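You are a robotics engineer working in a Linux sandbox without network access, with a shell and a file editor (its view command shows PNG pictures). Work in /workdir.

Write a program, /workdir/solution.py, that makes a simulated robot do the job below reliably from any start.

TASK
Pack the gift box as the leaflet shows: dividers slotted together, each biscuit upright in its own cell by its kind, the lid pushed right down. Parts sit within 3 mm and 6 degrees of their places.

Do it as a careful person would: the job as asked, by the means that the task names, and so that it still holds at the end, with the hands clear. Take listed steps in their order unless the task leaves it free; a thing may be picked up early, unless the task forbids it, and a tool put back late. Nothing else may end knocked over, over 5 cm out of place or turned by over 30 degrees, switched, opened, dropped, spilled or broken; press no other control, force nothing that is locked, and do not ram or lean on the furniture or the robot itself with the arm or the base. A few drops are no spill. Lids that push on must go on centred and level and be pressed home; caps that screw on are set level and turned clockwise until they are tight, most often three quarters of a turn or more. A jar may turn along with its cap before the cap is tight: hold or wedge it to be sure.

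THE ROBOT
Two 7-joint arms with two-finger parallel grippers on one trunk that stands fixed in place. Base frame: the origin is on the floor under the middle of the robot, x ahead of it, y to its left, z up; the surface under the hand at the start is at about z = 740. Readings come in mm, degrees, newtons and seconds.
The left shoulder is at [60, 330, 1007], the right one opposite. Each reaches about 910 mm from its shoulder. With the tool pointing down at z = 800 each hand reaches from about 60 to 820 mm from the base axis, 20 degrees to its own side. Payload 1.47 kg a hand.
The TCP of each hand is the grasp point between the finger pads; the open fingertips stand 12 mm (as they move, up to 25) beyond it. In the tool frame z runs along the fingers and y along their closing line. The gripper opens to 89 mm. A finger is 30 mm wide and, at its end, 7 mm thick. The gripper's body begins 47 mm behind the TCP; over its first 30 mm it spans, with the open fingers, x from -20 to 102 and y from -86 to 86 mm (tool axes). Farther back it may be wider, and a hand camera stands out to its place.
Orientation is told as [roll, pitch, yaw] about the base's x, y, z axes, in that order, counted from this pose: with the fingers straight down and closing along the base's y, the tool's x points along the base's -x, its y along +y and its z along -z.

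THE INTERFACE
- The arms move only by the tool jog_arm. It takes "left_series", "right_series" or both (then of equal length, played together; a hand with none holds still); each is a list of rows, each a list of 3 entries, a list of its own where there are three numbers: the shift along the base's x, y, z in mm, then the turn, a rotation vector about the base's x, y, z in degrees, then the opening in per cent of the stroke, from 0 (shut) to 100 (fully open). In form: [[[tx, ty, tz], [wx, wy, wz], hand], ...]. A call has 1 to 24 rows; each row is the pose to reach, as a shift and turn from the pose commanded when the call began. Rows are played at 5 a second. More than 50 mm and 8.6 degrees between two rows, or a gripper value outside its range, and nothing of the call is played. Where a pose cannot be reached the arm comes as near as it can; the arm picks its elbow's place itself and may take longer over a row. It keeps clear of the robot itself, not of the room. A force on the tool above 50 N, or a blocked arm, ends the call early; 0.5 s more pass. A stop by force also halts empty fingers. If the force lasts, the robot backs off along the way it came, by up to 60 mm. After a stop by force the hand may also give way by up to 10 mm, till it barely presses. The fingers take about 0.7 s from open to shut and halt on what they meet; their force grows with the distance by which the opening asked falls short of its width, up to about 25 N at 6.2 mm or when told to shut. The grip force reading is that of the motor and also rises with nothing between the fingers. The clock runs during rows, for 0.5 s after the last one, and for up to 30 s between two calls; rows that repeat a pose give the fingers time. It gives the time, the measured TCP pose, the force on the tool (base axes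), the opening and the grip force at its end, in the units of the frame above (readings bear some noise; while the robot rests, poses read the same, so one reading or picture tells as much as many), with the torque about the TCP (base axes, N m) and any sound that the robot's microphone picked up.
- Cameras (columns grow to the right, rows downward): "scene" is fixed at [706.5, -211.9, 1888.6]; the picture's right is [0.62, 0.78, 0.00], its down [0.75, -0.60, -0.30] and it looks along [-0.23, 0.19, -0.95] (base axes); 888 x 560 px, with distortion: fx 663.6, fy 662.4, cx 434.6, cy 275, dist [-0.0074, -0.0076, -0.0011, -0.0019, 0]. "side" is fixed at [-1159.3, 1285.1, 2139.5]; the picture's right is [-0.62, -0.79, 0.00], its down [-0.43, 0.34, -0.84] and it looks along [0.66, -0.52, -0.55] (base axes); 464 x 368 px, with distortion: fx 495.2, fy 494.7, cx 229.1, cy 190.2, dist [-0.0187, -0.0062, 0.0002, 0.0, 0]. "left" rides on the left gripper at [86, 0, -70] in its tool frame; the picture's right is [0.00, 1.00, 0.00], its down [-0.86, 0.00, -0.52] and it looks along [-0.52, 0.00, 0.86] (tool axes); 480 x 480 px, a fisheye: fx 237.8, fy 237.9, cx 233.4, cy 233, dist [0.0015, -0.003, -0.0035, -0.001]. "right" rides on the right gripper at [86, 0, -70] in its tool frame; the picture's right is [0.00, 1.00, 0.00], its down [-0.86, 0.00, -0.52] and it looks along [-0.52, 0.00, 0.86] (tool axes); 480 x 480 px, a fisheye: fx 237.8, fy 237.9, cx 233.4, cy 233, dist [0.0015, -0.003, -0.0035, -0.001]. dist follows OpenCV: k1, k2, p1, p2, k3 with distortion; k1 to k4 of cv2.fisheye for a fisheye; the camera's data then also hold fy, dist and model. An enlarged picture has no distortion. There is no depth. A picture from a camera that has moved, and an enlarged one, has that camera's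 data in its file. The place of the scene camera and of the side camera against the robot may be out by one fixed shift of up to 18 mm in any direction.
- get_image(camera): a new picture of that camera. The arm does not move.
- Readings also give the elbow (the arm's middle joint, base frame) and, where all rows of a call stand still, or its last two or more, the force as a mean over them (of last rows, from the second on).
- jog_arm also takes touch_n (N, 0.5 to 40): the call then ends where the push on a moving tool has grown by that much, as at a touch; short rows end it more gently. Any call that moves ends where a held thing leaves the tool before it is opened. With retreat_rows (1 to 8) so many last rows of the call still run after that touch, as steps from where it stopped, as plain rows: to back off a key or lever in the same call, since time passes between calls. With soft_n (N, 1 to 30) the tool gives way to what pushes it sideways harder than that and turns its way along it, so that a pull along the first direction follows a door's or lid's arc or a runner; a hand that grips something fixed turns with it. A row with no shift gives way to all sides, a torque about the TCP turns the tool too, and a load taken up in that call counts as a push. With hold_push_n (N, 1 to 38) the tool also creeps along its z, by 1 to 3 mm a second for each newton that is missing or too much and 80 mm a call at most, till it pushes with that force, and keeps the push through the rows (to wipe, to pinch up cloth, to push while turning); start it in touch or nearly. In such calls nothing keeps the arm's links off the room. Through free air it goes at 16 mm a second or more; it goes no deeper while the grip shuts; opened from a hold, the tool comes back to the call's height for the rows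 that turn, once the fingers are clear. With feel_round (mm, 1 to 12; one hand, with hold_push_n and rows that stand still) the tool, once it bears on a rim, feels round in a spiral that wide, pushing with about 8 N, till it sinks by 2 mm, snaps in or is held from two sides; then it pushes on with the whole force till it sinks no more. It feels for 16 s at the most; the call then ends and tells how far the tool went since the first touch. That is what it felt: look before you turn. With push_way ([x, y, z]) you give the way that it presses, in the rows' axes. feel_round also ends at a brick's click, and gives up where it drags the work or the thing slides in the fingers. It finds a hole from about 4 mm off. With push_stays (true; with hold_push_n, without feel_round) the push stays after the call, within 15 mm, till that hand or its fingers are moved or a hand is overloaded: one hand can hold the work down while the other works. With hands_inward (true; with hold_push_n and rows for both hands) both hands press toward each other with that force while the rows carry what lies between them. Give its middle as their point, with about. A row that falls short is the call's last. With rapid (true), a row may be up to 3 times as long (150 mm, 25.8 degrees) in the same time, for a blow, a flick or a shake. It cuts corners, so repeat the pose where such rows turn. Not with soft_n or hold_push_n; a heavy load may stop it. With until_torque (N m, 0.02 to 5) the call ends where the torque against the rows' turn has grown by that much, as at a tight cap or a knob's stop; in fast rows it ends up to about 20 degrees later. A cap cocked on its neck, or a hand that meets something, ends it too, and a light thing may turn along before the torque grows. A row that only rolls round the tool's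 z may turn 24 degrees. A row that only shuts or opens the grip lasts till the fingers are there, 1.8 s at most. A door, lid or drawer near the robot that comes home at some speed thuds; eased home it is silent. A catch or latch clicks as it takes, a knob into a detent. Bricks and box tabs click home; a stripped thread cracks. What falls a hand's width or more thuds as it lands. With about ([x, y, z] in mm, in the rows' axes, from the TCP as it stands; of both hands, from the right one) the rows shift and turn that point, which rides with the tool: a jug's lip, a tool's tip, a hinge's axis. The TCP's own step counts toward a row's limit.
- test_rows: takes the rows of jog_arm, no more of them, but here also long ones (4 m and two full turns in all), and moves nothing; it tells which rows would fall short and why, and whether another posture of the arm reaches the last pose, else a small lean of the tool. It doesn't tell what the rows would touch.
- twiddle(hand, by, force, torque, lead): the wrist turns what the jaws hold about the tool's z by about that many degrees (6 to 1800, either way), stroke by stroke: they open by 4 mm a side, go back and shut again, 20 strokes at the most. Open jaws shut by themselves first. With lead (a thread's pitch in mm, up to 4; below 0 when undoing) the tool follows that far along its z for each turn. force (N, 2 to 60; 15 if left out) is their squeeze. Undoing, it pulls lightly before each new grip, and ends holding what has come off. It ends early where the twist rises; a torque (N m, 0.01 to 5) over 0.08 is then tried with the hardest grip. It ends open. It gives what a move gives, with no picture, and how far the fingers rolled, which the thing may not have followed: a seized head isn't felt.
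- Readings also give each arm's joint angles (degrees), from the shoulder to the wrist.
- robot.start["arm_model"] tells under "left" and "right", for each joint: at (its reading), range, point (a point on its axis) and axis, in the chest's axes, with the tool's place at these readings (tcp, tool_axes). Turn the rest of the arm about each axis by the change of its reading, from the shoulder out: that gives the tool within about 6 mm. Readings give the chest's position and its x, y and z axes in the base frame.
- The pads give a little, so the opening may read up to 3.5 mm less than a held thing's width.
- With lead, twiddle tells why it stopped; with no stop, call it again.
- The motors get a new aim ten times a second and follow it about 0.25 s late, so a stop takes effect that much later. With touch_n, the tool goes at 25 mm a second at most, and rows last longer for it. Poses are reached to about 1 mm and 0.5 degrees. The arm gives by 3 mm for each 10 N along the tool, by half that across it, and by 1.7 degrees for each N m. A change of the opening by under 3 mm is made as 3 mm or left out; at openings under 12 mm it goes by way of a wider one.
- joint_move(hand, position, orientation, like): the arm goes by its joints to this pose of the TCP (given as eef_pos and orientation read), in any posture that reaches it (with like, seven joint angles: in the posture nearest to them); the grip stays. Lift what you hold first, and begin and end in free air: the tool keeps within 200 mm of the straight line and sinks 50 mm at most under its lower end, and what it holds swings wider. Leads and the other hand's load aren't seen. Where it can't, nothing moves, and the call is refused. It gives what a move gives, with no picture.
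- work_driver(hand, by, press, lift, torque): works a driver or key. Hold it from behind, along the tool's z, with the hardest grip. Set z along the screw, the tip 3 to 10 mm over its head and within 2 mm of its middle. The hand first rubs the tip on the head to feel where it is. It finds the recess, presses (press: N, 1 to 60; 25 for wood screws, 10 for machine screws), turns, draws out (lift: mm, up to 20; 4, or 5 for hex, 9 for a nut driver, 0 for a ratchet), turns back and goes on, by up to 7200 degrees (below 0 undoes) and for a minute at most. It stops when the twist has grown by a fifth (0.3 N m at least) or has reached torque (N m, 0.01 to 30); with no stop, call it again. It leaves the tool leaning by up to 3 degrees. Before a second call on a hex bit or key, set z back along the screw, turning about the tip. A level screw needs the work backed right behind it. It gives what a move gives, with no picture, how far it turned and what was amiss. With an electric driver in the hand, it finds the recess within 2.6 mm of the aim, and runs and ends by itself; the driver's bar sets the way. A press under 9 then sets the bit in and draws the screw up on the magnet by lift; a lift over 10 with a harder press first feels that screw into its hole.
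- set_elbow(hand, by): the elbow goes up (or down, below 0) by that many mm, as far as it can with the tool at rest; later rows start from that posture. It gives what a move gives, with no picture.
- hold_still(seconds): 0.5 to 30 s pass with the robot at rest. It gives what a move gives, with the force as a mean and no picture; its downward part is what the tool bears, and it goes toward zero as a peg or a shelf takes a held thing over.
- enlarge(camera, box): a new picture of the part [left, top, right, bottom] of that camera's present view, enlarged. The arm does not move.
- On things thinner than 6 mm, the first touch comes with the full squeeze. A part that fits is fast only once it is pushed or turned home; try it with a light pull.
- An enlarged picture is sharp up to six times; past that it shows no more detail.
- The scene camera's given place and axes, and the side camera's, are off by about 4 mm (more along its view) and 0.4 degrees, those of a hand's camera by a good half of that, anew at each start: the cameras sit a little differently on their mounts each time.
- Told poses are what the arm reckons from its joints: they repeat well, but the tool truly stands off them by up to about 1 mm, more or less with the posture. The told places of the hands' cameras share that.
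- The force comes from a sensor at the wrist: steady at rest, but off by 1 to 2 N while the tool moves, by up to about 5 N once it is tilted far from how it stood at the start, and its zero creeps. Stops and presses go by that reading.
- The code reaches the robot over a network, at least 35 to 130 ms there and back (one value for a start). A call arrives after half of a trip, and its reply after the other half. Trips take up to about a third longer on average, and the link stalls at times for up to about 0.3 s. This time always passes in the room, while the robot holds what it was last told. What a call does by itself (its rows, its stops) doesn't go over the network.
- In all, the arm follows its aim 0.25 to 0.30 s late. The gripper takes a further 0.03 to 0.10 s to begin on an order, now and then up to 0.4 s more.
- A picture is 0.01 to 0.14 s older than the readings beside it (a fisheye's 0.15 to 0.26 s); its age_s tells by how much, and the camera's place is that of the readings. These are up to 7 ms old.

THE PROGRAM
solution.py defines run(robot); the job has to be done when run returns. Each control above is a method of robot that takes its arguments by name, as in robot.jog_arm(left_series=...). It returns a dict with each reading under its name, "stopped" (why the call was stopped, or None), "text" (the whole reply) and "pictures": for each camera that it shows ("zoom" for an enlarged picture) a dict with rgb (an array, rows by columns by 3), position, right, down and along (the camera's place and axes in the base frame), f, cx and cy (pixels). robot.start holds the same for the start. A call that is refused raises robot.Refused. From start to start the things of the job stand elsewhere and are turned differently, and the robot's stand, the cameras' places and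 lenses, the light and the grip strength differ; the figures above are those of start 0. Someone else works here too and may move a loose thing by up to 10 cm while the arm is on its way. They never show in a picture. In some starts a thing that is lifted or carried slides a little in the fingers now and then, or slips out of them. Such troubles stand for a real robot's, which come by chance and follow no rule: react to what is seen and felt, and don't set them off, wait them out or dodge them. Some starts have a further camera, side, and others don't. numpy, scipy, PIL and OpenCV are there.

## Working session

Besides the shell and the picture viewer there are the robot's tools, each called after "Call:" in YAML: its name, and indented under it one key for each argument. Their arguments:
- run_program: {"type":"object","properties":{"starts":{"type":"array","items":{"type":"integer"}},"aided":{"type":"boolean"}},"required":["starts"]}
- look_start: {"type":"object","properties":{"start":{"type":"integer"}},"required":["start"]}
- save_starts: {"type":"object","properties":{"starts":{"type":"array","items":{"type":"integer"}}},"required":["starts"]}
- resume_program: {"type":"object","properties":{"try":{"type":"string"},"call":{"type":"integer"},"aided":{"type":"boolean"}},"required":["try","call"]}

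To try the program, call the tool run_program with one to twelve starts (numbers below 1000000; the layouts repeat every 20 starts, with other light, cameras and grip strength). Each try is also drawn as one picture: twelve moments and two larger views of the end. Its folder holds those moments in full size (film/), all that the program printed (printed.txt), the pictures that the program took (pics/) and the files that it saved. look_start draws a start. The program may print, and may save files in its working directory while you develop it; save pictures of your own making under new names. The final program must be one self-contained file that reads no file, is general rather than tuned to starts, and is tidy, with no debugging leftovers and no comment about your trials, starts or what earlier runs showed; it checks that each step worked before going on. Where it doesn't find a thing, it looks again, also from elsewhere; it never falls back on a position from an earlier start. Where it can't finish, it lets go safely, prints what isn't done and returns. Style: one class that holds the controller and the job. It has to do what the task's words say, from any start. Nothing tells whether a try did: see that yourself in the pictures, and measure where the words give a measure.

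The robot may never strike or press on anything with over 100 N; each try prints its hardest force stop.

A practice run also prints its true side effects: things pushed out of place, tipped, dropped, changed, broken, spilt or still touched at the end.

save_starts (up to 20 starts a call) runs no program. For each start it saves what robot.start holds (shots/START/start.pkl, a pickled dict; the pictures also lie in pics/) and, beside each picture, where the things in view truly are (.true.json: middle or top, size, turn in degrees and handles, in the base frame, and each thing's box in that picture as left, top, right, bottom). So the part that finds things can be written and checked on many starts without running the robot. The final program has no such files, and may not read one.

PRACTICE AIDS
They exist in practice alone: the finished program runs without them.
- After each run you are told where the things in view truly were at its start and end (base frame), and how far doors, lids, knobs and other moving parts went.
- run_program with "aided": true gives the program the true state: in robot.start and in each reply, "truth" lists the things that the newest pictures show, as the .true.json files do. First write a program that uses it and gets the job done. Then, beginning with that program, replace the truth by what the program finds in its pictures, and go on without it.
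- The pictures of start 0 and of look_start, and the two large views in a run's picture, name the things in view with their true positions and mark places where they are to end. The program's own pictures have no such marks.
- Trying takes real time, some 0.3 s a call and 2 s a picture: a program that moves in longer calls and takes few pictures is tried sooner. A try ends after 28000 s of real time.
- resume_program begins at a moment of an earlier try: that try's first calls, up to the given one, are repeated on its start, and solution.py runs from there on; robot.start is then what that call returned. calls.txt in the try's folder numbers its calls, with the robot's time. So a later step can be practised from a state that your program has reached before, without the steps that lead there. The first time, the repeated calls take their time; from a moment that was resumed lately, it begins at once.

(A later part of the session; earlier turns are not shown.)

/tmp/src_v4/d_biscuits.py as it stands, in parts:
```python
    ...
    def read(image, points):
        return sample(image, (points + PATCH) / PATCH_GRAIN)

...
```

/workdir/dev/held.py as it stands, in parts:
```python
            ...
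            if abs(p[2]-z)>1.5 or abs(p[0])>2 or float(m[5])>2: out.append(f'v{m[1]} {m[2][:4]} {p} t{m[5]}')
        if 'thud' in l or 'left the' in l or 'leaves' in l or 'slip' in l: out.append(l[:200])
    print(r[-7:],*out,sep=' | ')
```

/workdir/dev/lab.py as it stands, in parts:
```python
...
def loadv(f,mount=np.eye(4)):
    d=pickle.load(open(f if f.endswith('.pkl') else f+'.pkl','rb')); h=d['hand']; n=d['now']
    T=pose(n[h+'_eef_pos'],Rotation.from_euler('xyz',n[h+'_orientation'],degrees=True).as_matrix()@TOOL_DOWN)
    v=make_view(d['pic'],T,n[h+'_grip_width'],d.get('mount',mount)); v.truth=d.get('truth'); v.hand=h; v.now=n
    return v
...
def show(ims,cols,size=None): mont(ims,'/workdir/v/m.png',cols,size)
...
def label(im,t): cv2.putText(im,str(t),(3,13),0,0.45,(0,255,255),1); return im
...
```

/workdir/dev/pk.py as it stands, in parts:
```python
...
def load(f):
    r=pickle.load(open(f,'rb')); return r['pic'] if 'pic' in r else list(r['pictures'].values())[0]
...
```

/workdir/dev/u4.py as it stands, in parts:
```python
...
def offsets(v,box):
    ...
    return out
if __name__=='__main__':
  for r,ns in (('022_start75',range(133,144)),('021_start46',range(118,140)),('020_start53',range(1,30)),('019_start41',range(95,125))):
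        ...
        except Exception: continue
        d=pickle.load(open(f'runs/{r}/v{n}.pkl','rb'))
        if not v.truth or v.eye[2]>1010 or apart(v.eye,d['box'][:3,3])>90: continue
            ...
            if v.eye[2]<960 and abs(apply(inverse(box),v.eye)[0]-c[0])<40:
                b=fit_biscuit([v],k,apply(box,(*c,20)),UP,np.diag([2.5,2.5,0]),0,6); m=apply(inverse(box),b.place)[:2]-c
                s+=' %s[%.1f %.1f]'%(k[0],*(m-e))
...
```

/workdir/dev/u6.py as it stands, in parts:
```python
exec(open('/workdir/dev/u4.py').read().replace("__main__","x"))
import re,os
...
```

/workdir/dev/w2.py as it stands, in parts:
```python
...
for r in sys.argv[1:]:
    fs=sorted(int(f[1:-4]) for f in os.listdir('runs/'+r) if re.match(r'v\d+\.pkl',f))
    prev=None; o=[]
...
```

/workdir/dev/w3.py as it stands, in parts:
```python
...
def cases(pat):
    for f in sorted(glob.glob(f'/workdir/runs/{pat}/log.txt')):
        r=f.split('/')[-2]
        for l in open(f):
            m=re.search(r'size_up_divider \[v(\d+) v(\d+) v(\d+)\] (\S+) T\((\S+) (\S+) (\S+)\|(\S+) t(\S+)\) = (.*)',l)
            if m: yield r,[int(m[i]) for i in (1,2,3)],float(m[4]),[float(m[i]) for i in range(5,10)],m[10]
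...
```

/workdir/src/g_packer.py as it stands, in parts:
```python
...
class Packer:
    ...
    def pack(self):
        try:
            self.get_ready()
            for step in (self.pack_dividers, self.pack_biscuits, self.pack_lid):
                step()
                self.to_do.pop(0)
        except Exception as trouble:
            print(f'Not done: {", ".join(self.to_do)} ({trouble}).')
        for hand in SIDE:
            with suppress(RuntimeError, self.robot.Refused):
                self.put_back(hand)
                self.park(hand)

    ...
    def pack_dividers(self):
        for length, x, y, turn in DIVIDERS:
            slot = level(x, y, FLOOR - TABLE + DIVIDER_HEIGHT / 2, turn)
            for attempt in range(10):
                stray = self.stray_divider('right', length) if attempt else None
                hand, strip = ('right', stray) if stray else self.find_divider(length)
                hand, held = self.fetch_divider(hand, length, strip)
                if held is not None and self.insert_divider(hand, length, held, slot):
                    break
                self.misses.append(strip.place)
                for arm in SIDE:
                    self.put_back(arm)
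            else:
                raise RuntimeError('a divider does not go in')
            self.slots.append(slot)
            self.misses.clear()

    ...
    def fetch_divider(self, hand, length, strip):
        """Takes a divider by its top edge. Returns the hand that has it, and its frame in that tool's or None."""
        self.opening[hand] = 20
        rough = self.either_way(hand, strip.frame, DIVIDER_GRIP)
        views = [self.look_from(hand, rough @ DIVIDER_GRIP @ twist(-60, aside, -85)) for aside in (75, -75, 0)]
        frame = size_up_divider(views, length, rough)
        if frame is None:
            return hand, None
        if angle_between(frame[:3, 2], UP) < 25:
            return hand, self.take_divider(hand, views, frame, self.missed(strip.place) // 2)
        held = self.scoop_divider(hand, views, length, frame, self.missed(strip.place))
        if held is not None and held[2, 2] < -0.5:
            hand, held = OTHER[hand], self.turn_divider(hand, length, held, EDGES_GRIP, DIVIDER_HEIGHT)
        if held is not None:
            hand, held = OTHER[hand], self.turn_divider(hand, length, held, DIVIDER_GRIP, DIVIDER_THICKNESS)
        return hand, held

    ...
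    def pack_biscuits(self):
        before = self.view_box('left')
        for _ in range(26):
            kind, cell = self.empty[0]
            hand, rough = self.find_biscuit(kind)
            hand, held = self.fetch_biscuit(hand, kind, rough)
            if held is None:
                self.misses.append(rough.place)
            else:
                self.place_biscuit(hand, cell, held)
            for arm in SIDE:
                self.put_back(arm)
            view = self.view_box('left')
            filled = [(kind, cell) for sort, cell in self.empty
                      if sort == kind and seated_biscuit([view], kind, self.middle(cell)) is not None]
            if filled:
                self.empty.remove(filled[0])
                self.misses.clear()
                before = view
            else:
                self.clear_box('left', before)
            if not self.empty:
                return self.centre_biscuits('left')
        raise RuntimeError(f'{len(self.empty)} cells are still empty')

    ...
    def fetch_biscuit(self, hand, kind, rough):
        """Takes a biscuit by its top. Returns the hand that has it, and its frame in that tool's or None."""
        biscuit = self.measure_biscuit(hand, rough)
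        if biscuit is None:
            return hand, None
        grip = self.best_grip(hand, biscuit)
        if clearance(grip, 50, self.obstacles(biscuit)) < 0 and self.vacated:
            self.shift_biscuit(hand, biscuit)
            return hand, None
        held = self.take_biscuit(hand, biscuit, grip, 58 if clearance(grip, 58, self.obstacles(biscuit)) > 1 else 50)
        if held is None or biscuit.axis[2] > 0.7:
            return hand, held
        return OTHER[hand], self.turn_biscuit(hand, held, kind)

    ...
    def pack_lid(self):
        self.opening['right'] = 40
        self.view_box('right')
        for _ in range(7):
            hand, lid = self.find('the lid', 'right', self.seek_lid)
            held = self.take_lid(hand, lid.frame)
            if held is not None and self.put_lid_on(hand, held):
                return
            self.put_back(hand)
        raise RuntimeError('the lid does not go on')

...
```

Call:
run_program:
  starts: [120,121,123,124,128,132,122,126,130,135,136,137]
  aided: true

```text
start 120: the program ran to its end; ended at 897 s after 643 calls; force stops 0; side effects: none; picture: runs/024_start120/film.png
truly, at the start (base frame, mm): gift box middle [531.0, 58.0, 761.0], turned 41.0 degrees; long divider middle [297.0, -251.0, 762.0], turned -90.0 degrees; long divider middle [328.0, -252.0, 762.0], turned -90.0 degrees; short divider middle [359.0, -252.0, 762.0], turned -90.0 degrees; short divider middle [390.0, -252.0, 762.0], turned -90.0 degrees; short divider middle [421.0, -252.0, 762.0], turned -90.0 degrees; chocolate sandwich biscuit middle [336.0, 472.0, 766.0], turned -41.0 degrees; vanilla sandwich biscuit middle [351.0, 364.0, 766.0], turned 112.0 degrees; pistachio sandwich biscuit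 middle [349.0, 279.0, 766.0], turned 135.0 degrees; chocolate sandwich biscuit middle [429.0, 447.0, 766.0], turned 158.0 degrees; vanilla sandwich biscuit middle [427.0, 362.0, 766.0], turned -179.0 degrees; pistachio sandwich biscuit middle [424.0, 245.0, 766.0], turned 53.0 degrees; pistachio sandwich biscuit middle [515.0, 246.0, 766.0], turned 170.0 degrees; vanilla sandwich biscuit middle [503.0, 360.0, 766.0], turned -110.0 degrees; chocolate sandwich biscuit middle [505.0, 445.0, 766.0], turned -87.0 degrees; pistachio sandwich biscuit middle [593.0, 270.0, 766.0], turned -37.0 degrees
truly, at the end (base frame, mm): gift box middle [531.0, 58.0, 761.0], turned 41.0 degrees; long divider middle [548.0, 39.0, 756.0], turned -139.0 degrees; long divider middle [514.0, 79.0, 756.0], turned -139.0 degrees; short divider middle [492.0, 25.0, 756.0], turned -49.0 degrees; short divider middle [570.0, 93.0, 756.0], turned -49.0 degrees; short divider middle [531.0, 59.0, 756.0], turned -50.0 degrees; chocolate sandwich biscuit middle [506.0, -29.0, 760.0], turned -123.0 degrees; vanilla sandwich biscuit middle [517.0, 114.0, 760.0], turned 149.0 degrees; pistachio sandwich biscuit middle [584.0, 36.0, 760.0], turned -178.0 degrees; chocolate sandwich biscuit middle [622.0, 71.0, 760.0], turned 80.0 degrees; vanilla sandwich biscuit middle [588.0, 109.0, 760.0], turned 155.0 degrees; pistachio sandwich biscuit middle [550.0, 75.0, 760.0], turned 14.0 degrees; pistachio sandwich biscuit middle [477.0, 81.0, 760.0], turned -139.0 degrees; vanilla sandwich biscuit middle [473.0, 9.0, 760.0], turned -155.0 degrees; chocolate sandwich biscuit middle [556.0, 147.0, 760.0], turned -151.0 degrees; pistachio sandwich biscuit middle [511.0, 41.0, 760.0], turned -94.0 degrees

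start 121: the program ran to its end; ended at 1189 s after 764 calls; force stops 0; side effects: none; picture: runs/024_start121/film.png
truly, at the start (base frame, mm): gift box middle [475.0, 105.0, 761.0], turned -92.0 degrees; long divider middle [238.0, -217.0, 762.0], turned -88.0 degrees; long divider middle [268.0, -216.0, 762.0], turned -88.0 degrees; short divider middle [299.0, -215.0, 762.0], turned -88.0 degrees; short divider middle [330.0, -214.0, 762.0], turned -88.0 degrees; short divider middle [361.0, -213.0, 762.0], turned -88.0 degrees; chocolate sandwich biscuit middle [254.0, 506.0, 766.0], turned -38.0 degrees; vanilla sandwich biscuit middle [254.0, 404.0, 766.0], turned 59.0 degrees; pistachio sandwich biscuit middle [288.0, 300.0, 766.0], turned 138.0 degrees; chocolate sandwich biscuit middle [354.0, 508.0, 766.0], turned 61.0 degrees; vanilla sandwich biscuit middle [327.0, 377.0, 766.0], turned 125.0 degrees; pistachio sandwich biscuit middle [364.0, 302.0, 766.0], turned -153.0 degrees; pistachio sandwich biscuit middle [440.0, 305.0, 766.0], turned -130.0 degrees; vanilla sandwich biscuit middle [437.0, 390.0, 766.0], turned -107.0 degrees; chocolate sandwich biscuit middle [456.0, 496.0, 766.0], turned -67.0 degrees; pistachio sandwich biscuit middle [537.0, 283.0, 766.0], turned 117.0 degrees
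truly, at the end (base frame, mm): gift box middle [476.0, 106.0, 761.0], turned -92.0 degrees; long divider middle [501.0, 104.0, 756.0], turned -92.0 degrees; long divider middle [450.0, 107.0, 756.0], turned -92.0 degrees; short divider middle [473.0, 54.0, 756.0], turned -4.0 degrees; short divider middle [477.0, 158.0, 756.0], turned -3.0 degrees; short divider middle [475.0, 106.0, 756.0], turned -2.0 degrees; chocolate sandwich biscuit middle [421.0, 32.0, 760.0], turned -106.0 degrees; vanilla sandwich biscuit middle [525.0, 79.0, 760.0], turned 55.0 degrees; pistachio sandwich biscuit middle [474.0, 81.0, 760.0], turned 144.0 degrees; chocolate sandwich biscuit middle [522.0, 28.0, 760.0], turned -32.0 degrees; vanilla sandwich biscuit middle [472.0, 30.0, 760.0], turned 103.0 degrees; pistachio sandwich biscuit middle [477.0, 132.0, 760.0], turned -157.0 degrees; pistachio sandwich biscuit middle [423.0, 82.0, 760.0], turned 132.0 degrees; vanilla sandwich biscuit middle [478.0, 184.0, 760.0], turned -107.0 degrees; chocolate sandwich biscuit middle [428.0, 185.0, 760.0], turned -89.0 degrees; pistachio sandwich biscuit middle [527.0, 129.0, 760.0], turned -169.0 degrees

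start 123: the program ran to its end; ended at 930 s after 603 calls; force stops 0; side effects: none; picture: runs/024_start123/film.png
truly, at the start (base frame, mm): gift box middle [484.0, -52.0, 761.0], turned -3.0 degrees; long divider middle [252.0, -340.0, 762.0], turned -91.0 degrees; long divider middle [283.0, -341.0, 762.0], turned -91.0 degrees; short divider middle [314.0, -341.0, 762.0], turned -91.0 degrees; short divider middle [345.0, -342.0, 762.0], turned -91.0 degrees; short divider middle [376.0, -342.0, 762.0], turned -91.0 degrees; chocolate sandwich biscuit middle [286.0, 309.0, 766.0], turned 88.0 degrees; vanilla sandwich biscuit middle [261.0, 248.0, 766.0], turned -81.0 degrees; pistachio sandwich biscuit middle [256.0, 94.0, 766.0], turned -38.0 degrees; chocolate sandwich biscuit middle [381.0, 307.0, 766.0], turned 149.0 degrees; vanilla sandwich biscuit middle [361.0, 237.0, 766.0], turned 177.0 degrees; pistachio sandwich biscuit middle [356.0, 136.0, 766.0], turned -157.0 degrees; pistachio sandwich biscuit middle [432.0, 133.0, 766.0], turned -134.0 degrees; vanilla sandwich biscuit middle [435.0, 218.0, 766.0], turned -111.0 degrees; chocolate sandwich biscuit middle [486.0, 350.0, 766.0], turned 73.0 degrees; pistachio sandwich biscuit middle [525.0, 121.0, 766.0], turned -132.0 degrees
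truly, at the end (base frame, mm): gift box middle [486.0, -52.0, 761.0], turned -3.0 degrees; long divider middle [487.0, -26.0, 756.0], turned -3.0 degrees; long divider middle [484.0, -78.0, 756.0], turned -3.0 degrees; short divider middle [537.0, -55.0, 756.0], turned -93.0 degrees; short divider middle [434.0, -50.0, 756.0], turned -94.0 degrees; short divider middle [486.0, -52.0, 756.0], turned -93.0 degrees; chocolate sandwich biscuit middle [566.0, -4.0, 760.0], turned 14.0 degrees; vanilla sandwich biscuit middle [515.0, -1.0, 760.0], turned -19.0 degrees; pistachio sandwich biscuit middle [511.0, -53.0, 760.0], turned -74.0 degrees; chocolate sandwich biscuit middle [407.0, -99.0, 760.0], turned 145.0 degrees; vanilla sandwich biscuit middle [458.0, -101.0, 760.0], turned -170.0 degrees; pistachio sandwich biscuit middle [460.0, -50.0, 760.0], turned -133.0 degrees; pistachio sandwich biscuit middle [508.0, -104.0, 760.0], turned -115.0 degrees; vanilla sandwich biscuit middle [410.0, -47.0, 760.0], turned 174.0 degrees; chocolate sandwich biscuit middle [559.0, -107.0, 760.0], turned 12.0 degrees; pistachio sandwich biscuit middle [463.0, 1.0, 760.0], turned -114.0 degrees

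start 124: the program ran to its end; ended at 809 s after 561 calls; force stops 0; side effects: none; picture: runs/024_start124/film.png
truly, at the start (base frame, mm): gift box middle [452.0, 55.0, 761.0], turned -101.0 degrees; long divider middle [305.0, -240.0, 762.0], turned -90.0 degrees; long divider middle [336.0, -240.0, 762.0], turned -90.0 degrees; short divider middle [367.0, -240.0, 762.0], turned -90.0 degrees; short divider middle [398.0, -240.0, 762.0], turned -90.0 degrees; short divider middle [429.0, -240.0, 762.0], turned -90.0 degrees; chocolate sandwich biscuit middle [296.0, 421.0, 766.0], turned 87.0 degrees; vanilla sandwich biscuit middle [346.0, 333.0, 766.0], turned 74.0 degrees; pistachio sandwich biscuit middle [304.0, 207.0, 766.0], turned 28.0 degrees; chocolate sandwich biscuit middle [405.0, 443.0, 766.0], turned -36.0 degrees; vanilla sandwich biscuit middle [413.0, 340.0, 766.0], turned -179.0 degrees; pistachio sandwich biscuit middle [421.0, 274.0, 766.0], turned -12.0 degrees; pistachio sandwich biscuit middle [487.0, 253.0, 766.0], turned -133.0 degrees; vanilla sandwich biscuit middle [489.0, 338.0, 766.0], turned -110.0 degrees; chocolate sandwich biscuit middle [488.0, 466.0, 766.0], turned 34.0 degrees; pistachio sandwich biscuit middle [589.0, 264.0, 766.0], turned 101.0 degrees
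truly, at the end (base frame, mm): gift box middle [455.0, 55.0, 761.0], turned -100.0 degrees; long divider middle [481.0, 51.0, 756.0], turned -100.0 degrees; long divider middle [430.0, 60.0, 756.0], turned -100.0 degrees; short divider middle [446.0, 5.0, 756.0], turned -10.0 degrees; short divider middle [465.0, 106.0, 756.0], turned -10.0 degrees; short divider middle [456.0, 55.0, 756.0], turned -10.0 degrees; chocolate sandwich biscuit middle [390.0, -10.0, 760.0], turned 44.0 degrees; vanilla sandwich biscuit middle [441.0, -20.0, 760.0], turned 100.0 degrees; pistachio sandwich biscuit middle [450.0, 30.0, 760.0], turned 33.0 degrees; chocolate sandwich biscuit middle [519.0, 122.0, 760.0], turned -66.0 degrees; vanilla sandwich biscuit middle [410.0, 90.0, 760.0], turned -111.0 degrees; pistachio sandwich biscuit middle [510.0, 71.0, 760.0], turned 76.0 degrees; pistachio sandwich biscuit middle [400.0, 39.0, 760.0], turned 149.0 degrees; vanilla sandwich biscuit middle [469.0, 131.0, 760.0], turned -131.0 degrees; chocolate sandwich biscuit middle [491.0, -31.0, 760.0], turned 9.0 degrees; pistachio sandwich biscuit middle [460.0, 80.0, 760.0], turned 95.0 degrees

start 128: the program ran to its end; ended at 935 s after 624 calls; force stops 0; side effects: none; picture: runs/024_start128/film.png
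truly, at the start (base frame, mm): gift box middle [430.0, 90.0, 761.0], turned -91.0 degrees; long divider middle [245.0, -223.0, 762.0], turned -92.0 degrees; long divider middle [276.0, -224.0, 762.0], turned -92.0 degrees; short divider middle [307.0, -226.0, 762.0], turned -92.0 degrees; short divider middle [338.0, -227.0, 762.0], turned -92.0 degrees; short divider middle [369.0, -228.0, 762.0], turned -92.0 degrees; chocolate sandwich biscuit middle [291.0, 512.0, 766.0], turned 67.0 degrees; vanilla sandwich biscuit middle [300.0, 404.0, 766.0], turned -25.0 degrees; pistachio sandwich biscuit middle [279.0, 272.0, 766.0], turned 162.0 degrees; chocolate sandwich biscuit middle [373.0, 507.0, 766.0], turned 82.0 degrees; vanilla sandwich biscuit middle [377.0, 390.0, 766.0], turned -178.0 degrees; pistachio sandwich biscuit middle [378.0, 254.0, 766.0], turned 64.0 degrees; pistachio sandwich biscuit middle [446.0, 289.0, 766.0], turned 1.0 degrees; vanilla sandwich biscuit middle [453.0, 390.0, 766.0], turned -109.0 degrees; chocolate sandwich biscuit middle [467.0, 508.0, 766.0], turned -149.0 degrees; pistachio sandwich biscuit middle [529.0, 305.0, 766.0], turned -63.0 degrees
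truly, at the end (base frame, mm): gift box middle [432.0, 90.0, 761.0], turned -91.0 degrees; long divider middle [459.0, 91.0, 756.0], turned -91.0 degrees; long divider middle [406.0, 92.0, 756.0], turned -91.0 degrees; short divider middle [431.0, 39.0, 756.0], turned -2.0 degrees; short divider middle [433.0, 142.0, 756.0], turned -1.0 degrees; short divider middle [432.0, 91.0, 756.0], turned -1.0 degrees; chocolate sandwich biscuit middle [484.0, 165.0, 760.0], turned 10.0 degrees; vanilla sandwich biscuit middle [482.0, 64.0, 760.0], turned -144.0 degrees; pistachio sandwich biscuit middle [433.0, 116.0, 760.0], turned 105.0 degrees; chocolate sandwich biscuit middle [481.0, 14.0, 760.0], turned 2.0 degrees; vanilla sandwich biscuit middle [382.0, 116.0, 760.0], turned 59.0 degrees; pistachio sandwich biscuit middle [431.0, 64.0, 760.0], turned 73.0 degrees; pistachio sandwich biscuit middle [379.0, 66.0, 760.0], turned -91.0 degrees; vanilla sandwich biscuit middle [433.0, 167.0, 760.0], turned -120.0 degrees; chocolate sandwich biscuit middle [382.0, 169.0, 760.0], turned -163.0 degrees; pistachio sandwich biscuit middle [483.0, 115.0, 760.0], turned -156.0 degrees

start 132: the program ran to its end; ended at 331 s after 226 calls; force stops 0; side effects: none; picture: runs/024_start132/film.png
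truly, at the start (base frame, mm): gift box middle [485.0, 6.0, 761.0], turned -7.0 degrees; long divider middle [290.0, -289.0, 762.0], turned -93.0 degrees; long divider middle [321.0, -291.0, 762.0], turned -93.0 degrees; short divider middle [352.0, -292.0, 762.0], turned -93.0 degrees; short divider middle [383.0, -294.0, 762.0], turned -93.0 degrees; short divider middle [414.0, -296.0, 762.0], turned -93.0 degrees; chocolate sandwich biscuit middle [281.0, 377.0, 761.0], turned 100.0 degrees; vanilla sandwich biscuit middle [348.0, 314.0, 766.0], turned 83.0 degrees; pistachio sandwich biscuit middle [337.0, 179.0, 766.0], turned -44.0 degrees; chocolate sandwich biscuit middle [421.0, 381.0, 766.0], turned 111.0 degrees; vanilla sandwich biscuit middle [427.0, 290.0, 766.0], turned -178.0 degrees; pistachio sandwich biscuit middle [430.0, 164.0, 766.0], turned -80.0 degrees; pistachio sandwich biscuit middle [503.0, 205.0, 766.0], turned -132.0 degrees; vanilla sandwich biscuit middle [503.0, 290.0, 766.0], turned -109.0 degrees; chocolate sandwich biscuit middle [503.0, 375.0, 766.0], turned -86.0 degrees; pistachio sandwich biscuit middle [579.0, 205.0, 766.0], turned -63.0 degrees
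truly, at the end (base frame, mm): gift box middle [485.0, 1.0, 761.0], turned -7.0 degrees; long divider middle [489.0, 27.0, 756.0], turned -7.0 degrees; long divider middle [482.0, -24.0, 756.0], turned -7.0 degrees; short divider middle [536.0, -5.0, 756.0], turned -98.0 degrees; short divider middle [434.0, 8.0, 756.0], turned -98.0 degrees; short divider middle [485.0, 1.0, 756.0], turned -98.0 degrees; chocolate sandwich biscuit middle [281.0, 377.0, 761.0], turned 100.0 degrees; vanilla sandwich biscuit middle [348.0, 314.0, 766.0], turned 83.0 degrees; pistachio sandwich biscuit middle [337.0, 179.0, 766.0], turned -44.0 degrees; chocolate sandwich biscuit middle [420.0, 62.0, 760.0], turned 97.0 degrees; vanilla sandwich biscuit middle [427.0, 290.0, 766.0], turned -178.0 degrees; pistachio sandwich biscuit middle [430.0, 164.0, 766.0], turned -80.0 degrees; pistachio sandwich biscuit middle [503.0, 205.0, 766.0], turned -132.0 degrees; vanilla sandwich biscuit middle [503.0, 290.0, 766.0], turned -109.0 degrees; chocolate sandwich biscuit middle [405.0, -39.0, 760.0], turned 177.0 degrees; pistachio sandwich biscuit middle [579.0, 205.0, 766.0], turned -63.0 degrees
Not done: biscuits, lid (the left hand cannot get to [248. 379. 817.]).

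start 122: the program ran to its end; ended at 735 s after 541 calls; force stops 0; side effects: none; picture: runs/024_start122/film.png
truly, at the start (base frame, mm): gift box middle [475.0, 91.0, 761.0], turned 177.0 degrees; long divider middle [299.0, -234.0, 762.0], turned -86.0 degrees; long divider middle [330.0, -232.0, 762.0], turned -86.0 degrees; short divider middle [361.0, -230.0, 762.0], turned -86.0 degrees; short divider middle [392.0, -228.0, 762.0], turned -86.0 degrees; short divider middle [423.0, -226.0, 762.0], turned -86.0 degrees; chocolate sandwich biscuit middle [285.0, 474.0, 762.0], turned -82.0 degrees; vanilla sandwich biscuit middle [350.0, 385.0, 766.0], turned 112.0 degrees; pistachio sandwich biscuit middle [323.0, 249.0, 766.0], turned -153.0 degrees; chocolate sandwich biscuit middle [407.0, 477.0, 766.0], turned -62.0 degrees; vanilla sandwich biscuit middle [426.0, 384.0, 766.0], turned -179.0 degrees; pistachio sandwich biscuit middle [427.0, 256.0, 766.0], turned 151.0 degrees; pistachio sandwich biscuit middle [501.0, 298.0, 766.0], turned -133.0 degrees; vanilla sandwich biscuit middle [502.0, 383.0, 766.0], turned -110.0 degrees; chocolate sandwich biscuit middle [503.0, 468.0, 766.0], turned -87.0 degrees; pistachio sandwich biscuit middle [609.0, 328.0, 766.0], turned -90.0 degrees
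truly, at the end (base frame, mm): gift box middle [478.0, 91.0, 761.0], turned 178.0 degrees; long divider middle [479.0, 117.0, 756.0], turned -2.0 degrees; long divider middle [477.0, 65.0, 756.0], turned -2.0 degrees; short divider middle [529.0, 90.0, 756.0], turned -92.0 degrees; short divider middle [427.0, 93.0, 756.0], turned -92.0 degrees; short divider middle [478.0, 91.0, 756.0], turned -92.0 degrees; chocolate sandwich biscuit middle [555.0, 140.0, 760.0], turned -161.0 degrees; vanilla sandwich biscuit middle [451.0, 42.0, 760.0], turned 90.0 degrees; pistachio sandwich biscuit middle [454.0, 144.0, 760.0], turned -138.0 degrees; chocolate sandwich biscuit middle [404.0, 144.0, 760.0], turned -80.0 degrees; vanilla sandwich biscuit middle [553.0, 87.0, 760.0], turned -106.0 degrees; pistachio sandwich biscuit middle [452.0, 93.0, 760.0], turned 161.0 degrees; pistachio sandwich biscuit middle [502.0, 38.0, 760.0], turned -139.0 degrees; vanilla sandwich biscuit middle [400.0, 94.0, 760.0], turned 147.0 degrees; chocolate sandwich biscuit middle [399.0, 43.0, 760.0], turned 166.0 degrees; pistachio sandwich biscuit middle [504.0, 90.0, 760.0], turned -78.0 degrees

start 126: the program ran to its end; ended at 771 s after 541 calls; force stops 0; side effects: none; picture: runs/024_start126/film.png
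truly, at the start (base frame, mm): gift box middle [503.0, 29.0, 761.0], turned -178.0 degrees; long divider middle [353.0, -212.0, 762.0], turned -92.0 degrees; long divider middle [384.0, -213.0, 762.0], turned -92.0 degrees; short divider middle [415.0, -214.0, 762.0], turned -92.0 degrees; short divider middle [446.0, -215.0, 762.0], turned -92.0 degrees; short divider middle [477.0, -216.0, 762.0], turned -92.0 degrees; chocolate sandwich biscuit middle [349.0, 418.0, 766.0], turned -82.0 degrees; vanilla sandwich biscuit middle [417.0, 322.0, 766.0], turned 85.0 degrees; pistachio sandwich biscuit middle [392.0, 140.0, 756.0], turned -139.0 degrees; chocolate sandwich biscuit middle [474.0, 406.0, 766.0], turned -76.0 degrees; vanilla sandwich biscuit middle [477.0, 340.0, 766.0], turned -178.0 degrees; pistachio sandwich biscuit middle [476.0, 239.0, 766.0], turned -117.0 degrees; pistachio sandwich biscuit middle [543.0, 232.0, 766.0], turned -99.0 degrees; vanilla sandwich biscuit middle [556.0, 314.0, 766.0], turned 48.0 degrees; chocolate sandwich biscuit middle [547.0, 451.0, 766.0], turned -173.0 degrees; pistachio sandwich biscuit middle [647.0, 138.0, 756.0], turned 68.0 degrees
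truly, at the end (base frame, mm): gift box middle [505.0, 28.0, 761.0], turned -179.0 degrees; long divider middle [505.0, 2.0, 756.0], turned 1.0 degrees; long divider middle [504.0, 54.0, 756.0], turned 1.0 degrees; short divider middle [505.0, 29.0, 756.0], turned -89.0 degrees; short divider middle [556.0, 29.0, 756.0], turned -89.0 degrees; short divider middle [453.0, 27.0, 756.0], turned -89.0 degrees; chocolate sandwich biscuit middle [582.0, -22.0, 760.0], turned -105.0 degrees; vanilla sandwich biscuit middle [581.0, 29.0, 760.0], turned 38.0 degrees; pistachio sandwich biscuit middle [529.0, 27.0, 760.0], turned -134.0 degrees; chocolate sandwich biscuit middle [580.0, 81.0, 760.0], turned -83.0 degrees; vanilla sandwich biscuit middle [428.0, 25.0, 760.0], turned 93.0 degrees; pistachio sandwich biscuit middle [478.0, 78.0, 760.0], turned -55.0 degrees; pistachio sandwich biscuit middle [531.0, -23.0, 760.0], turned -88.0 degrees; vanilla sandwich biscuit middle [528.0, 78.0, 760.0], turned 44.0 degrees; chocolate sandwich biscuit middle [426.0, 76.0, 760.0], turned 175.0 degrees; pistachio sandwich biscuit middle [479.0, 26.0, 760.0], turned -25.0 degrees

start 130: the program ran to its end; ended at 817 s after 557 calls; force stops 0; side effects: none; picture: runs/024_start130/film.png
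truly, at the start (base frame, mm): gift box middle [581.0, -1.0, 761.0], turned -91.0 degrees; long divider middle [399.0, -296.0, 762.0], turned -90.0 degrees; long divider middle [430.0, -297.0, 762.0], turned -90.0 degrees; short divider middle [461.0, -297.0, 762.0], turned -90.0 degrees; short divider middle [492.0, -297.0, 762.0], turned -90.0 degrees; short divider middle [523.0, -297.0, 762.0], turned -90.0 degrees; chocolate sandwich biscuit middle [451.0, 375.0, 766.0], turned 90.0 degrees; vanilla sandwich biscuit middle [451.0, 290.0, 766.0], turned 113.0 degrees; pistachio sandwich biscuit middle [429.0, 169.0, 766.0], turned -143.0 degrees; chocolate sandwich biscuit middle [537.0, 365.0, 766.0], turned 177.0 degrees; vanilla sandwich biscuit middle [530.0, 270.0, 766.0], turned -110.0 degrees; pistachio sandwich biscuit middle [525.0, 160.0, 766.0], turned 137.0 degrees; pistachio sandwich biscuit middle [597.0, 159.0, 766.0], turned 8.0 degrees; vanilla sandwich biscuit middle [603.0, 290.0, 766.0], turned -109.0 degrees; chocolate sandwich biscuit middle [597.0, 422.0, 766.0], turned 2.0 degrees; pistachio sandwich biscuit middle [705.0, 136.0, 761.0], turned 101.0 degrees
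truly, at the end (base frame, mm): gift box middle [583.0, 0.0, 761.0], turned -91.0 degrees; long divider middle [557.0, 1.0, 756.0], turned -91.0 degrees; long divider middle [609.0, -1.0, 756.0], turned -91.0 degrees; short divider middle [583.0, 0.0, 756.0], turned -2.0 degrees; short divider middle [584.0, 52.0, 756.0], turned -2.0 degrees; short divider middle [582.0, -52.0, 756.0], turned -1.0 degrees; chocolate sandwich biscuit middle [534.0, 78.0, 760.0], turned 72.0 degrees; vanilla sandwich biscuit middle [584.0, 76.0, 760.0], turned 109.0 degrees; pistachio sandwich biscuit middle [531.0, -25.0, 760.0], turned 140.0 degrees; chocolate sandwich biscuit middle [635.0, 74.0, 760.0], turned 162.0 degrees; vanilla sandwich biscuit middle [581.0, -77.0, 760.0], turned -109.0 degrees; pistachio sandwich biscuit middle [635.0, 25.0, 760.0], turned 49.0 degrees; pistachio sandwich biscuit middle [583.0, 25.0, 760.0], turned 10.0 degrees; vanilla sandwich biscuit middle [532.0, 26.0, 760.0], turned 165.0 degrees; chocolate sandwich biscuit middle [633.0, -79.0, 760.0], turned -43.0 degrees; pistachio sandwich biscuit middle [582.0, -27.0, 760.0], turned 101.0 degrees

start 135: the program ran to its end; ended at 254 s after 162 calls; force stops 0; side effects: none; picture: runs/024_start135/film.png
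truly, at the start (base frame, mm): gift box middle [537.0, -21.0, 761.0], turned -110.0 degrees; long divider middle [290.0, -335.0, 762.0], turned -85.0 degrees; long divider middle [321.0, -332.0, 762.0], turned -85.0 degrees; short divider middle [352.0, -329.0, 762.0], turned -85.0 degrees; short divider middle [383.0, -327.0, 762.0], turned -85.0 degrees; short divider middle [414.0, -324.0, 762.0], turned -85.0 degrees; chocolate sandwich biscuit middle [304.0, 401.0, 766.0], turned -111.0 degrees; vanilla sandwich biscuit middle [319.0, 255.0, 766.0], turned -26.0 degrees; pistachio sandwich biscuit middle [298.0, 137.0, 761.0], turned -19.0 degrees; chocolate sandwich biscuit middle [413.0, 373.0, 766.0], turned 157.0 degrees; vanilla sandwich biscuit middle [410.0, 288.0, 766.0], turned -180.0 degrees; pistachio sandwich biscuit middle [381.0, 164.0, 766.0], turned -50.0 degrees; pistachio sandwich biscuit middle [467.0, 195.0, 766.0], turned -113.0 degrees; vanilla sandwich biscuit middle [486.0, 286.0, 766.0], turned -111.0 degrees; chocolate sandwich biscuit middle [488.0, 484.0, 756.0], turned -165.0 degrees; pistachio sandwich biscuit middle [588.0, 179.0, 766.0], turned 40.0 degrees
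truly, at the end (base frame, mm): gift box middle [537.0, -21.0, 761.0], turned -110.0 degrees; long divider middle [561.0, -30.0, 756.0], turned -110.0 degrees; long divider middle [512.0, -12.0, 756.0], turned -110.0 degrees; short divider middle [554.0, 28.0, 756.0], turned -20.0 degrees; short divider middle [395.0, -4.0, 764.0], turned 178.0 degrees; short divider middle [536.0, -21.0, 756.0], turned -20.0 degrees; chocolate sandwich biscuit middle [304.0, 401.0, 766.0], turned -111.0 degrees; vanilla sandwich biscuit middle [319.0, 255.0, 766.0], turned -26.0 degrees; pistachio sandwich biscuit middle [298.0, 137.0, 761.0], turned -19.0 degrees; chocolate sandwich biscuit middle [413.0, 373.0, 766.0], turned 157.0 degrees; vanilla sandwich biscuit middle [410.0, 288.0, 766.0], turned -180.0 degrees; pistachio sandwich biscuit middle [381.0, 164.0, 766.0], turned -50.0 degrees; pistachio sandwich biscuit middle [467.0, 195.0, 766.0], turned -113.0 degrees; vanilla sandwich biscuit middle [486.0, 286.0, 766.0], turned -111.0 degrees; chocolate sandwich biscuit middle [488.0, 484.0, 756.0], turned -165.0 degrees; pistachio sandwich biscuit middle [588.0, 179.0, 766.0], turned 40.0 degrees
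Not done: dividers, biscuits, lid (118.13063063063063 is not a number from 0 to 100).

start 136: the program ran to its end; ended at 734 s after 539 calls; force stops 0; side effects: none; picture: runs/024_start136/film.png
truly, at the start (base frame, mm): gift box middle [538.0, 49.0, 761.0], turned 163.0 degrees; long divider middle [355.0, -240.0, 762.0], turned -90.0 degrees; long divider middle [386.0, -240.0, 762.0], turned -90.0 degrees; short divider middle [417.0, -240.0, 762.0], turned -90.0 degrees; short divider middle [448.0, -240.0, 762.0], turned -90.0 degrees; short divider middle [479.0, -240.0, 762.0], turned -90.0 degrees; chocolate sandwich biscuit middle [373.0, 479.0, 766.0], turned -87.0 degrees; vanilla sandwich biscuit middle [371.0, 303.0, 766.0], turned 156.0 degrees; pistachio sandwich biscuit middle [402.0, 213.0, 766.0], turned -119.0 degrees; chocolate sandwich biscuit middle [466.0, 445.0, 766.0], turned -31.0 degrees; vanilla sandwich biscuit middle [477.0, 340.0, 766.0], turned -178.0 degrees; pistachio sandwich biscuit middle [477.0, 255.0, 766.0], turned -155.0 degrees; pistachio sandwich biscuit middle [569.0, 222.0, 766.0], turned 124.0 degrees; vanilla sandwich biscuit middle [553.0, 340.0, 766.0], turned -109.0 degrees; chocolate sandwich biscuit middle [581.0, 460.0, 766.0], turned -32.0 degrees; pistachio sandwich biscuit middle [649.0, 219.0, 766.0], turned 99.0 degrees
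truly, at the end (base frame, mm): gift box middle [540.0, 45.0, 761.0], turned 163.0 degrees; long divider middle [547.0, 71.0, 756.0], turned -17.0 degrees; long divider middle [532.0, 21.0, 756.0], turned -17.0 degrees; short divider middle [540.0, 45.0, 756.0], turned -107.0 degrees; short divider middle [491.0, 61.0, 756.0], turned -107.0 degrees; short divider middle [589.0, 30.0, 756.0], turned -107.0 degrees; chocolate sandwich biscuit middle [483.0, 117.0, 760.0], turned -134.0 degrees; vanilla sandwich biscuit middle [612.0, 21.0, 760.0], turned -143.0 degrees; pistachio sandwich biscuit middle [530.0, 101.0, 760.0], turned -121.0 degrees; chocolate sandwich biscuit middle [452.0, 19.0, 760.0], turned -66.0 degrees; vanilla sandwich biscuit middle [466.0, 68.0, 760.0], turned -105.0 degrees; pistachio sandwich biscuit middle [549.0, -12.0, 760.0], turned -162.0 degrees; pistachio sandwich biscuit middle [515.0, 51.0, 760.0], turned 119.0 degrees; vanilla sandwich biscuit middle [501.0, 3.0, 760.0], turned -123.0 degrees; chocolate sandwich biscuit middle [600.0, -27.0, 760.0], turned -66.0 degrees; pistachio sandwich biscuit middle [564.0, 37.0, 760.0], turned 142.0 degrees

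start 137: the program ran to its end; ended at 723 s after 500 calls; force stops 0; side effects: none; picture: runs/024_start137/film.png
truly, at the start (base frame, mm): gift box middle [485.0, -59.0, 761.0], turned -168.0 degrees; long divider middle [297.0, -358.0, 762.0], turned -85.0 degrees; long divider middle [328.0, -356.0, 762.0], turned -85.0 degrees; short divider middle [359.0, -353.0, 762.0], turned -85.0 degrees; short divider middle [390.0, -351.0, 762.0], turned -85.0 degrees; short divider middle [421.0, -348.0, 762.0], turned -85.0 degrees; chocolate sandwich biscuit middle [351.0, 320.0, 766.0], turned 89.0 degrees; vanilla sandwich biscuit middle [349.0, 235.0, 766.0], turned 112.0 degrees; pistachio sandwich biscuit middle [352.0, 83.0, 762.0], turned -14.0 degrees; chocolate sandwich biscuit middle [401.0, 386.0, 762.0], turned -107.0 degrees; vanilla sandwich biscuit middle [425.0, 233.0, 766.0], turned -179.0 degrees; pistachio sandwich biscuit middle [424.0, 148.0, 766.0], turned -156.0 degrees; pistachio sandwich biscuit middle [504.0, 109.0, 766.0], turned 44.0 degrees; vanilla sandwich biscuit middle [498.0, 277.0, 766.0], turned 22.0 degrees; chocolate sandwich biscuit middle [511.0, 363.0, 766.0], turned 102.0 degrees; pistachio sandwich biscuit middle [579.0, 105.0, 766.0], turned -36.0 degrees
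truly, at the end (base frame, mm): gift box middle [486.0, -62.0, 761.0], turned -168.0 degrees; long divider middle [492.0, -87.0, 756.0], turned -168.0 degrees; long divider middle [481.0, -36.0, 756.0], turned -168.0 degrees; short divider middle [437.0, -73.0, 756.0], turned -78.0 degrees; short divider middle [537.0, -51.0, 756.0], turned -78.0 degrees; short divider middle [487.0, -62.0, 756.0], turned -77.0 degrees; chocolate sandwich biscuit middle [400.0, -29.0, 760.0], turned 10.0 degrees; vanilla sandwich biscuit middle [499.0, -7.0, 760.0], turned 147.0 degrees; pistachio sandwich biscuit middle [461.0, -67.0, 760.0], turned -5.0 degrees; chocolate sandwich biscuit middle [423.0, -129.0, 760.0], turned 157.0 degrees; vanilla sandwich biscuit middle [561.0, -46.0, 760.0], turned 116.0 degrees; pistachio sandwich biscuit middle [451.0, -18.0, 760.0], turned -116.0 degrees; pistachio sandwich biscuit middle [522.0, -106.0, 760.0], turned 76.0 degrees; vanilla sandwich biscuit middle [411.0, -78.0, 760.0], turned -58.0 degrees; chocolate sandwich biscuit middle [550.0, 5.0, 760.0], turned 104.0 degrees; pistachio sandwich biscuit middle [511.0, -57.0, 760.0], turned -91.0 degrees
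```

```bash
cd /workdir && cat > dev/res.py <<'E'
exec(open('/workdir/dev/u4.py').read().split("if __name__")[0])
import os,re
ims=[]
for r in sorted(glob.glob('/workdir/runs/'+sys.argv[1]+'_*')):
    log=open(r+'/log.txt').read().split('\n'); ev=[]
    for l in log:
        w=l.split()
        if len(w)<3: continue
        t=w[0].split('.')[0]
        if w[1]=='DROP': ev.append('DROP%s@%s'%(w[3],t))
        elif w[1]=='ERROR' or 'Traceback' in l: ev.append('ERR@'+t)
        elif w[1]=='call' and ('left the' in l or 'leaves' in l or 'no longer' in l or 'slip' in l): ev.append('SLIP@'+t)
        elif w[1]=='<' and w[2] in ('take_divider','scoop_divider','insert_divider','take_biscuit','measure_biscuit','take_lid','put_lid_on','turn_divider','turn_biscuit','meet') and w[4] in ('None','False'): ev.append(w[2]+'-@'+t)
        elif w[1]=='>' and w[2] in ('scoop_divider','turn_biscuit','shift_biscuit','clear_box'): ev.append(w[2]+'@'+t)
        elif w[1]=='size_up_divider' and w[-1]=='None': ev.append('sz-@'+t)
    ev.append('drags%d'%sum('> drag_biscuit' in l for l in log))
    n=max(int(f[1:-4]) for f in os.listdir(r) if re.match(r'v\d+\.pkl',f)); v=loadv(f'{r}/v{n}'); box=pickle.load(open(f'{r}/v{n}.pkl','rb'))['box']
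    o=''
    if v.truth:
        try:
            e=offsets(v,box); o='off '+' '.join('%.1f'%x for x in sorted([np.hypot(*x) for x in e.values()])[::-1][:3])+' n%d'%len(e)
        except Exception: pass
    print(r.split('start')[1],o,' '.join(ev).replace('_divider','D').replace('_biscuit','B'),open(r+'/printed.txt').read()[:100].strip())
    f=cv2.imread(r+'/film.png'); ims.append(label(cv2.resize(f[600:,:640],(480,300),interpolation=cv2.INTER_AREA),r.split('start')[1]))
show(ims,4)
E
python3 dev/res.py 024; grep -h "call" runs/024_start135/log.txt | grep -v "look v\|changed by" | cut -c1-250 | tail -8
```

```text
120 off 1.4 1.4 1.2 n10 DROP0.5@267 takeB-@269 clear_box@271 DROP0.8@382 clear_box@388 turnB@412 clear_box@471 SLIP@636 takeB-@638 clear_box@640 SLIP@660 takeB-@661 clear_box@663 DROP0.5@866 take_lid-@868 drags8 
121 off 1.9 1.3 0.9 n10 DROP0.3@406 clear_box@411 DROP1.0@533 clear_box@541 shiftB@550 takeB-@561 shiftB@572 turnB@651 clear_box@728 shiftB@735 turnB@787 clear_box@848 shiftB@854 DROP0.5@1148 put_lid_on-@1151 drags8 
122 off 2.3 1.6 1.4 n10 SLIP@482 takeB-@483 clear_box@485 SLIP@528 takeB-@529 clear_box@531 drags7 
123 off 2.0 1.8 1.4 n10 DROP0.6@327 clear_box@334 shiftB@407 clear_box@430 DROP0.85@653 clear_box@659 shiftB@666 DROP1.0@896 put_lid_on-@900 drags5 
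124 off 2.4 2.1 1.1 n10 DROP0.9@250 clear_box@256 shiftB@296 takeB-@306 clear_box@309 DROP0.8@458 takeB-@461 clear_box@463 DROP0.8@768 put_lid_on-@771 drags5 
126 off 2.1 2.0 2.0 n10 turnB@533 turnB@602 drags7 
128 off 1.7 1.5 1.5 n10 DROP0.5@423 clear_box@428 DROP0.7@609 clear_box@614 shiftB@622 takeB-@633 shiftB@641 takeB-@651 shiftB@659 turnB@757 DROP0.25@903 put_lid_on-@905 drags6 
130 off 1.6 1.5 1.5 n10 clear_box@306 drags9 
132 off 4.3 2.2 n2 ERR@326 drags0 Not done: biscuits, lid (the left hand cannot get to [248. 379. 817.]).
135 off  n0 SLIP@164 takeD-@165 scoopD@232 SLIP@248 meet-@249 ERR@249 drags0 Not done: dividers, biscuits, lid (118.13063063063063 is not a number from 0 to 100).
136 off 2.6 2.2 1.8 n10 drags10 
137 off 1.8 1.3 1.1 n10 drags6 
  97.0   call 61 right [290.1, -335.7, 778.2] [1.2, 0.1, -85.1] F [-0.4, 0.1, 0.4] M [-0.01, -0.05, 0.0] w 20.0 
 128.7   call 83 right [414.4, -324.9, 777.3] [0.4, -0.1, -85.4] F [-0.6, 0.1, 0.3] M [-0.02, -0.1, 0.01] w 20.0 
 161.0   call 105 right [382.5, -327.5, 778.0] [0.6, -0.1, -84.9] F [-0.6, 0.1, 0.4] M [-0.02, -0.08, 0.0] w 20.0 
 164.0   call 107 right [382.9, -326.9, 842.4] [0.5, 0.0, -85.2] F [-0.9, 0.0, 0.1] M [0.0, -0.13, -0.01] w 0.0 stopped in row 4 (right hand): the held thing left the tool; the commanded pose is now the measured one
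 209.1   call 135 right [555.2, 27.9, 785.4] [0.3, -0.1, -20.3] F [-2.0, 0.4, 4.8] M [-0.04, -0.16, 0.02] w 2.4 
 248.0   call 159 right [345.2, -17.6, 998.1] [-39.0, 0.1, -179.9] F [-1.3, 0.3, 0.0] M [-0.02, -0.13, -0.1] w 0.0 stopped in row 6 (right hand): the held thing left the tool; the commanded pose is now the measured one heard: thud
 249.7 Traceback (most recent call last):
```

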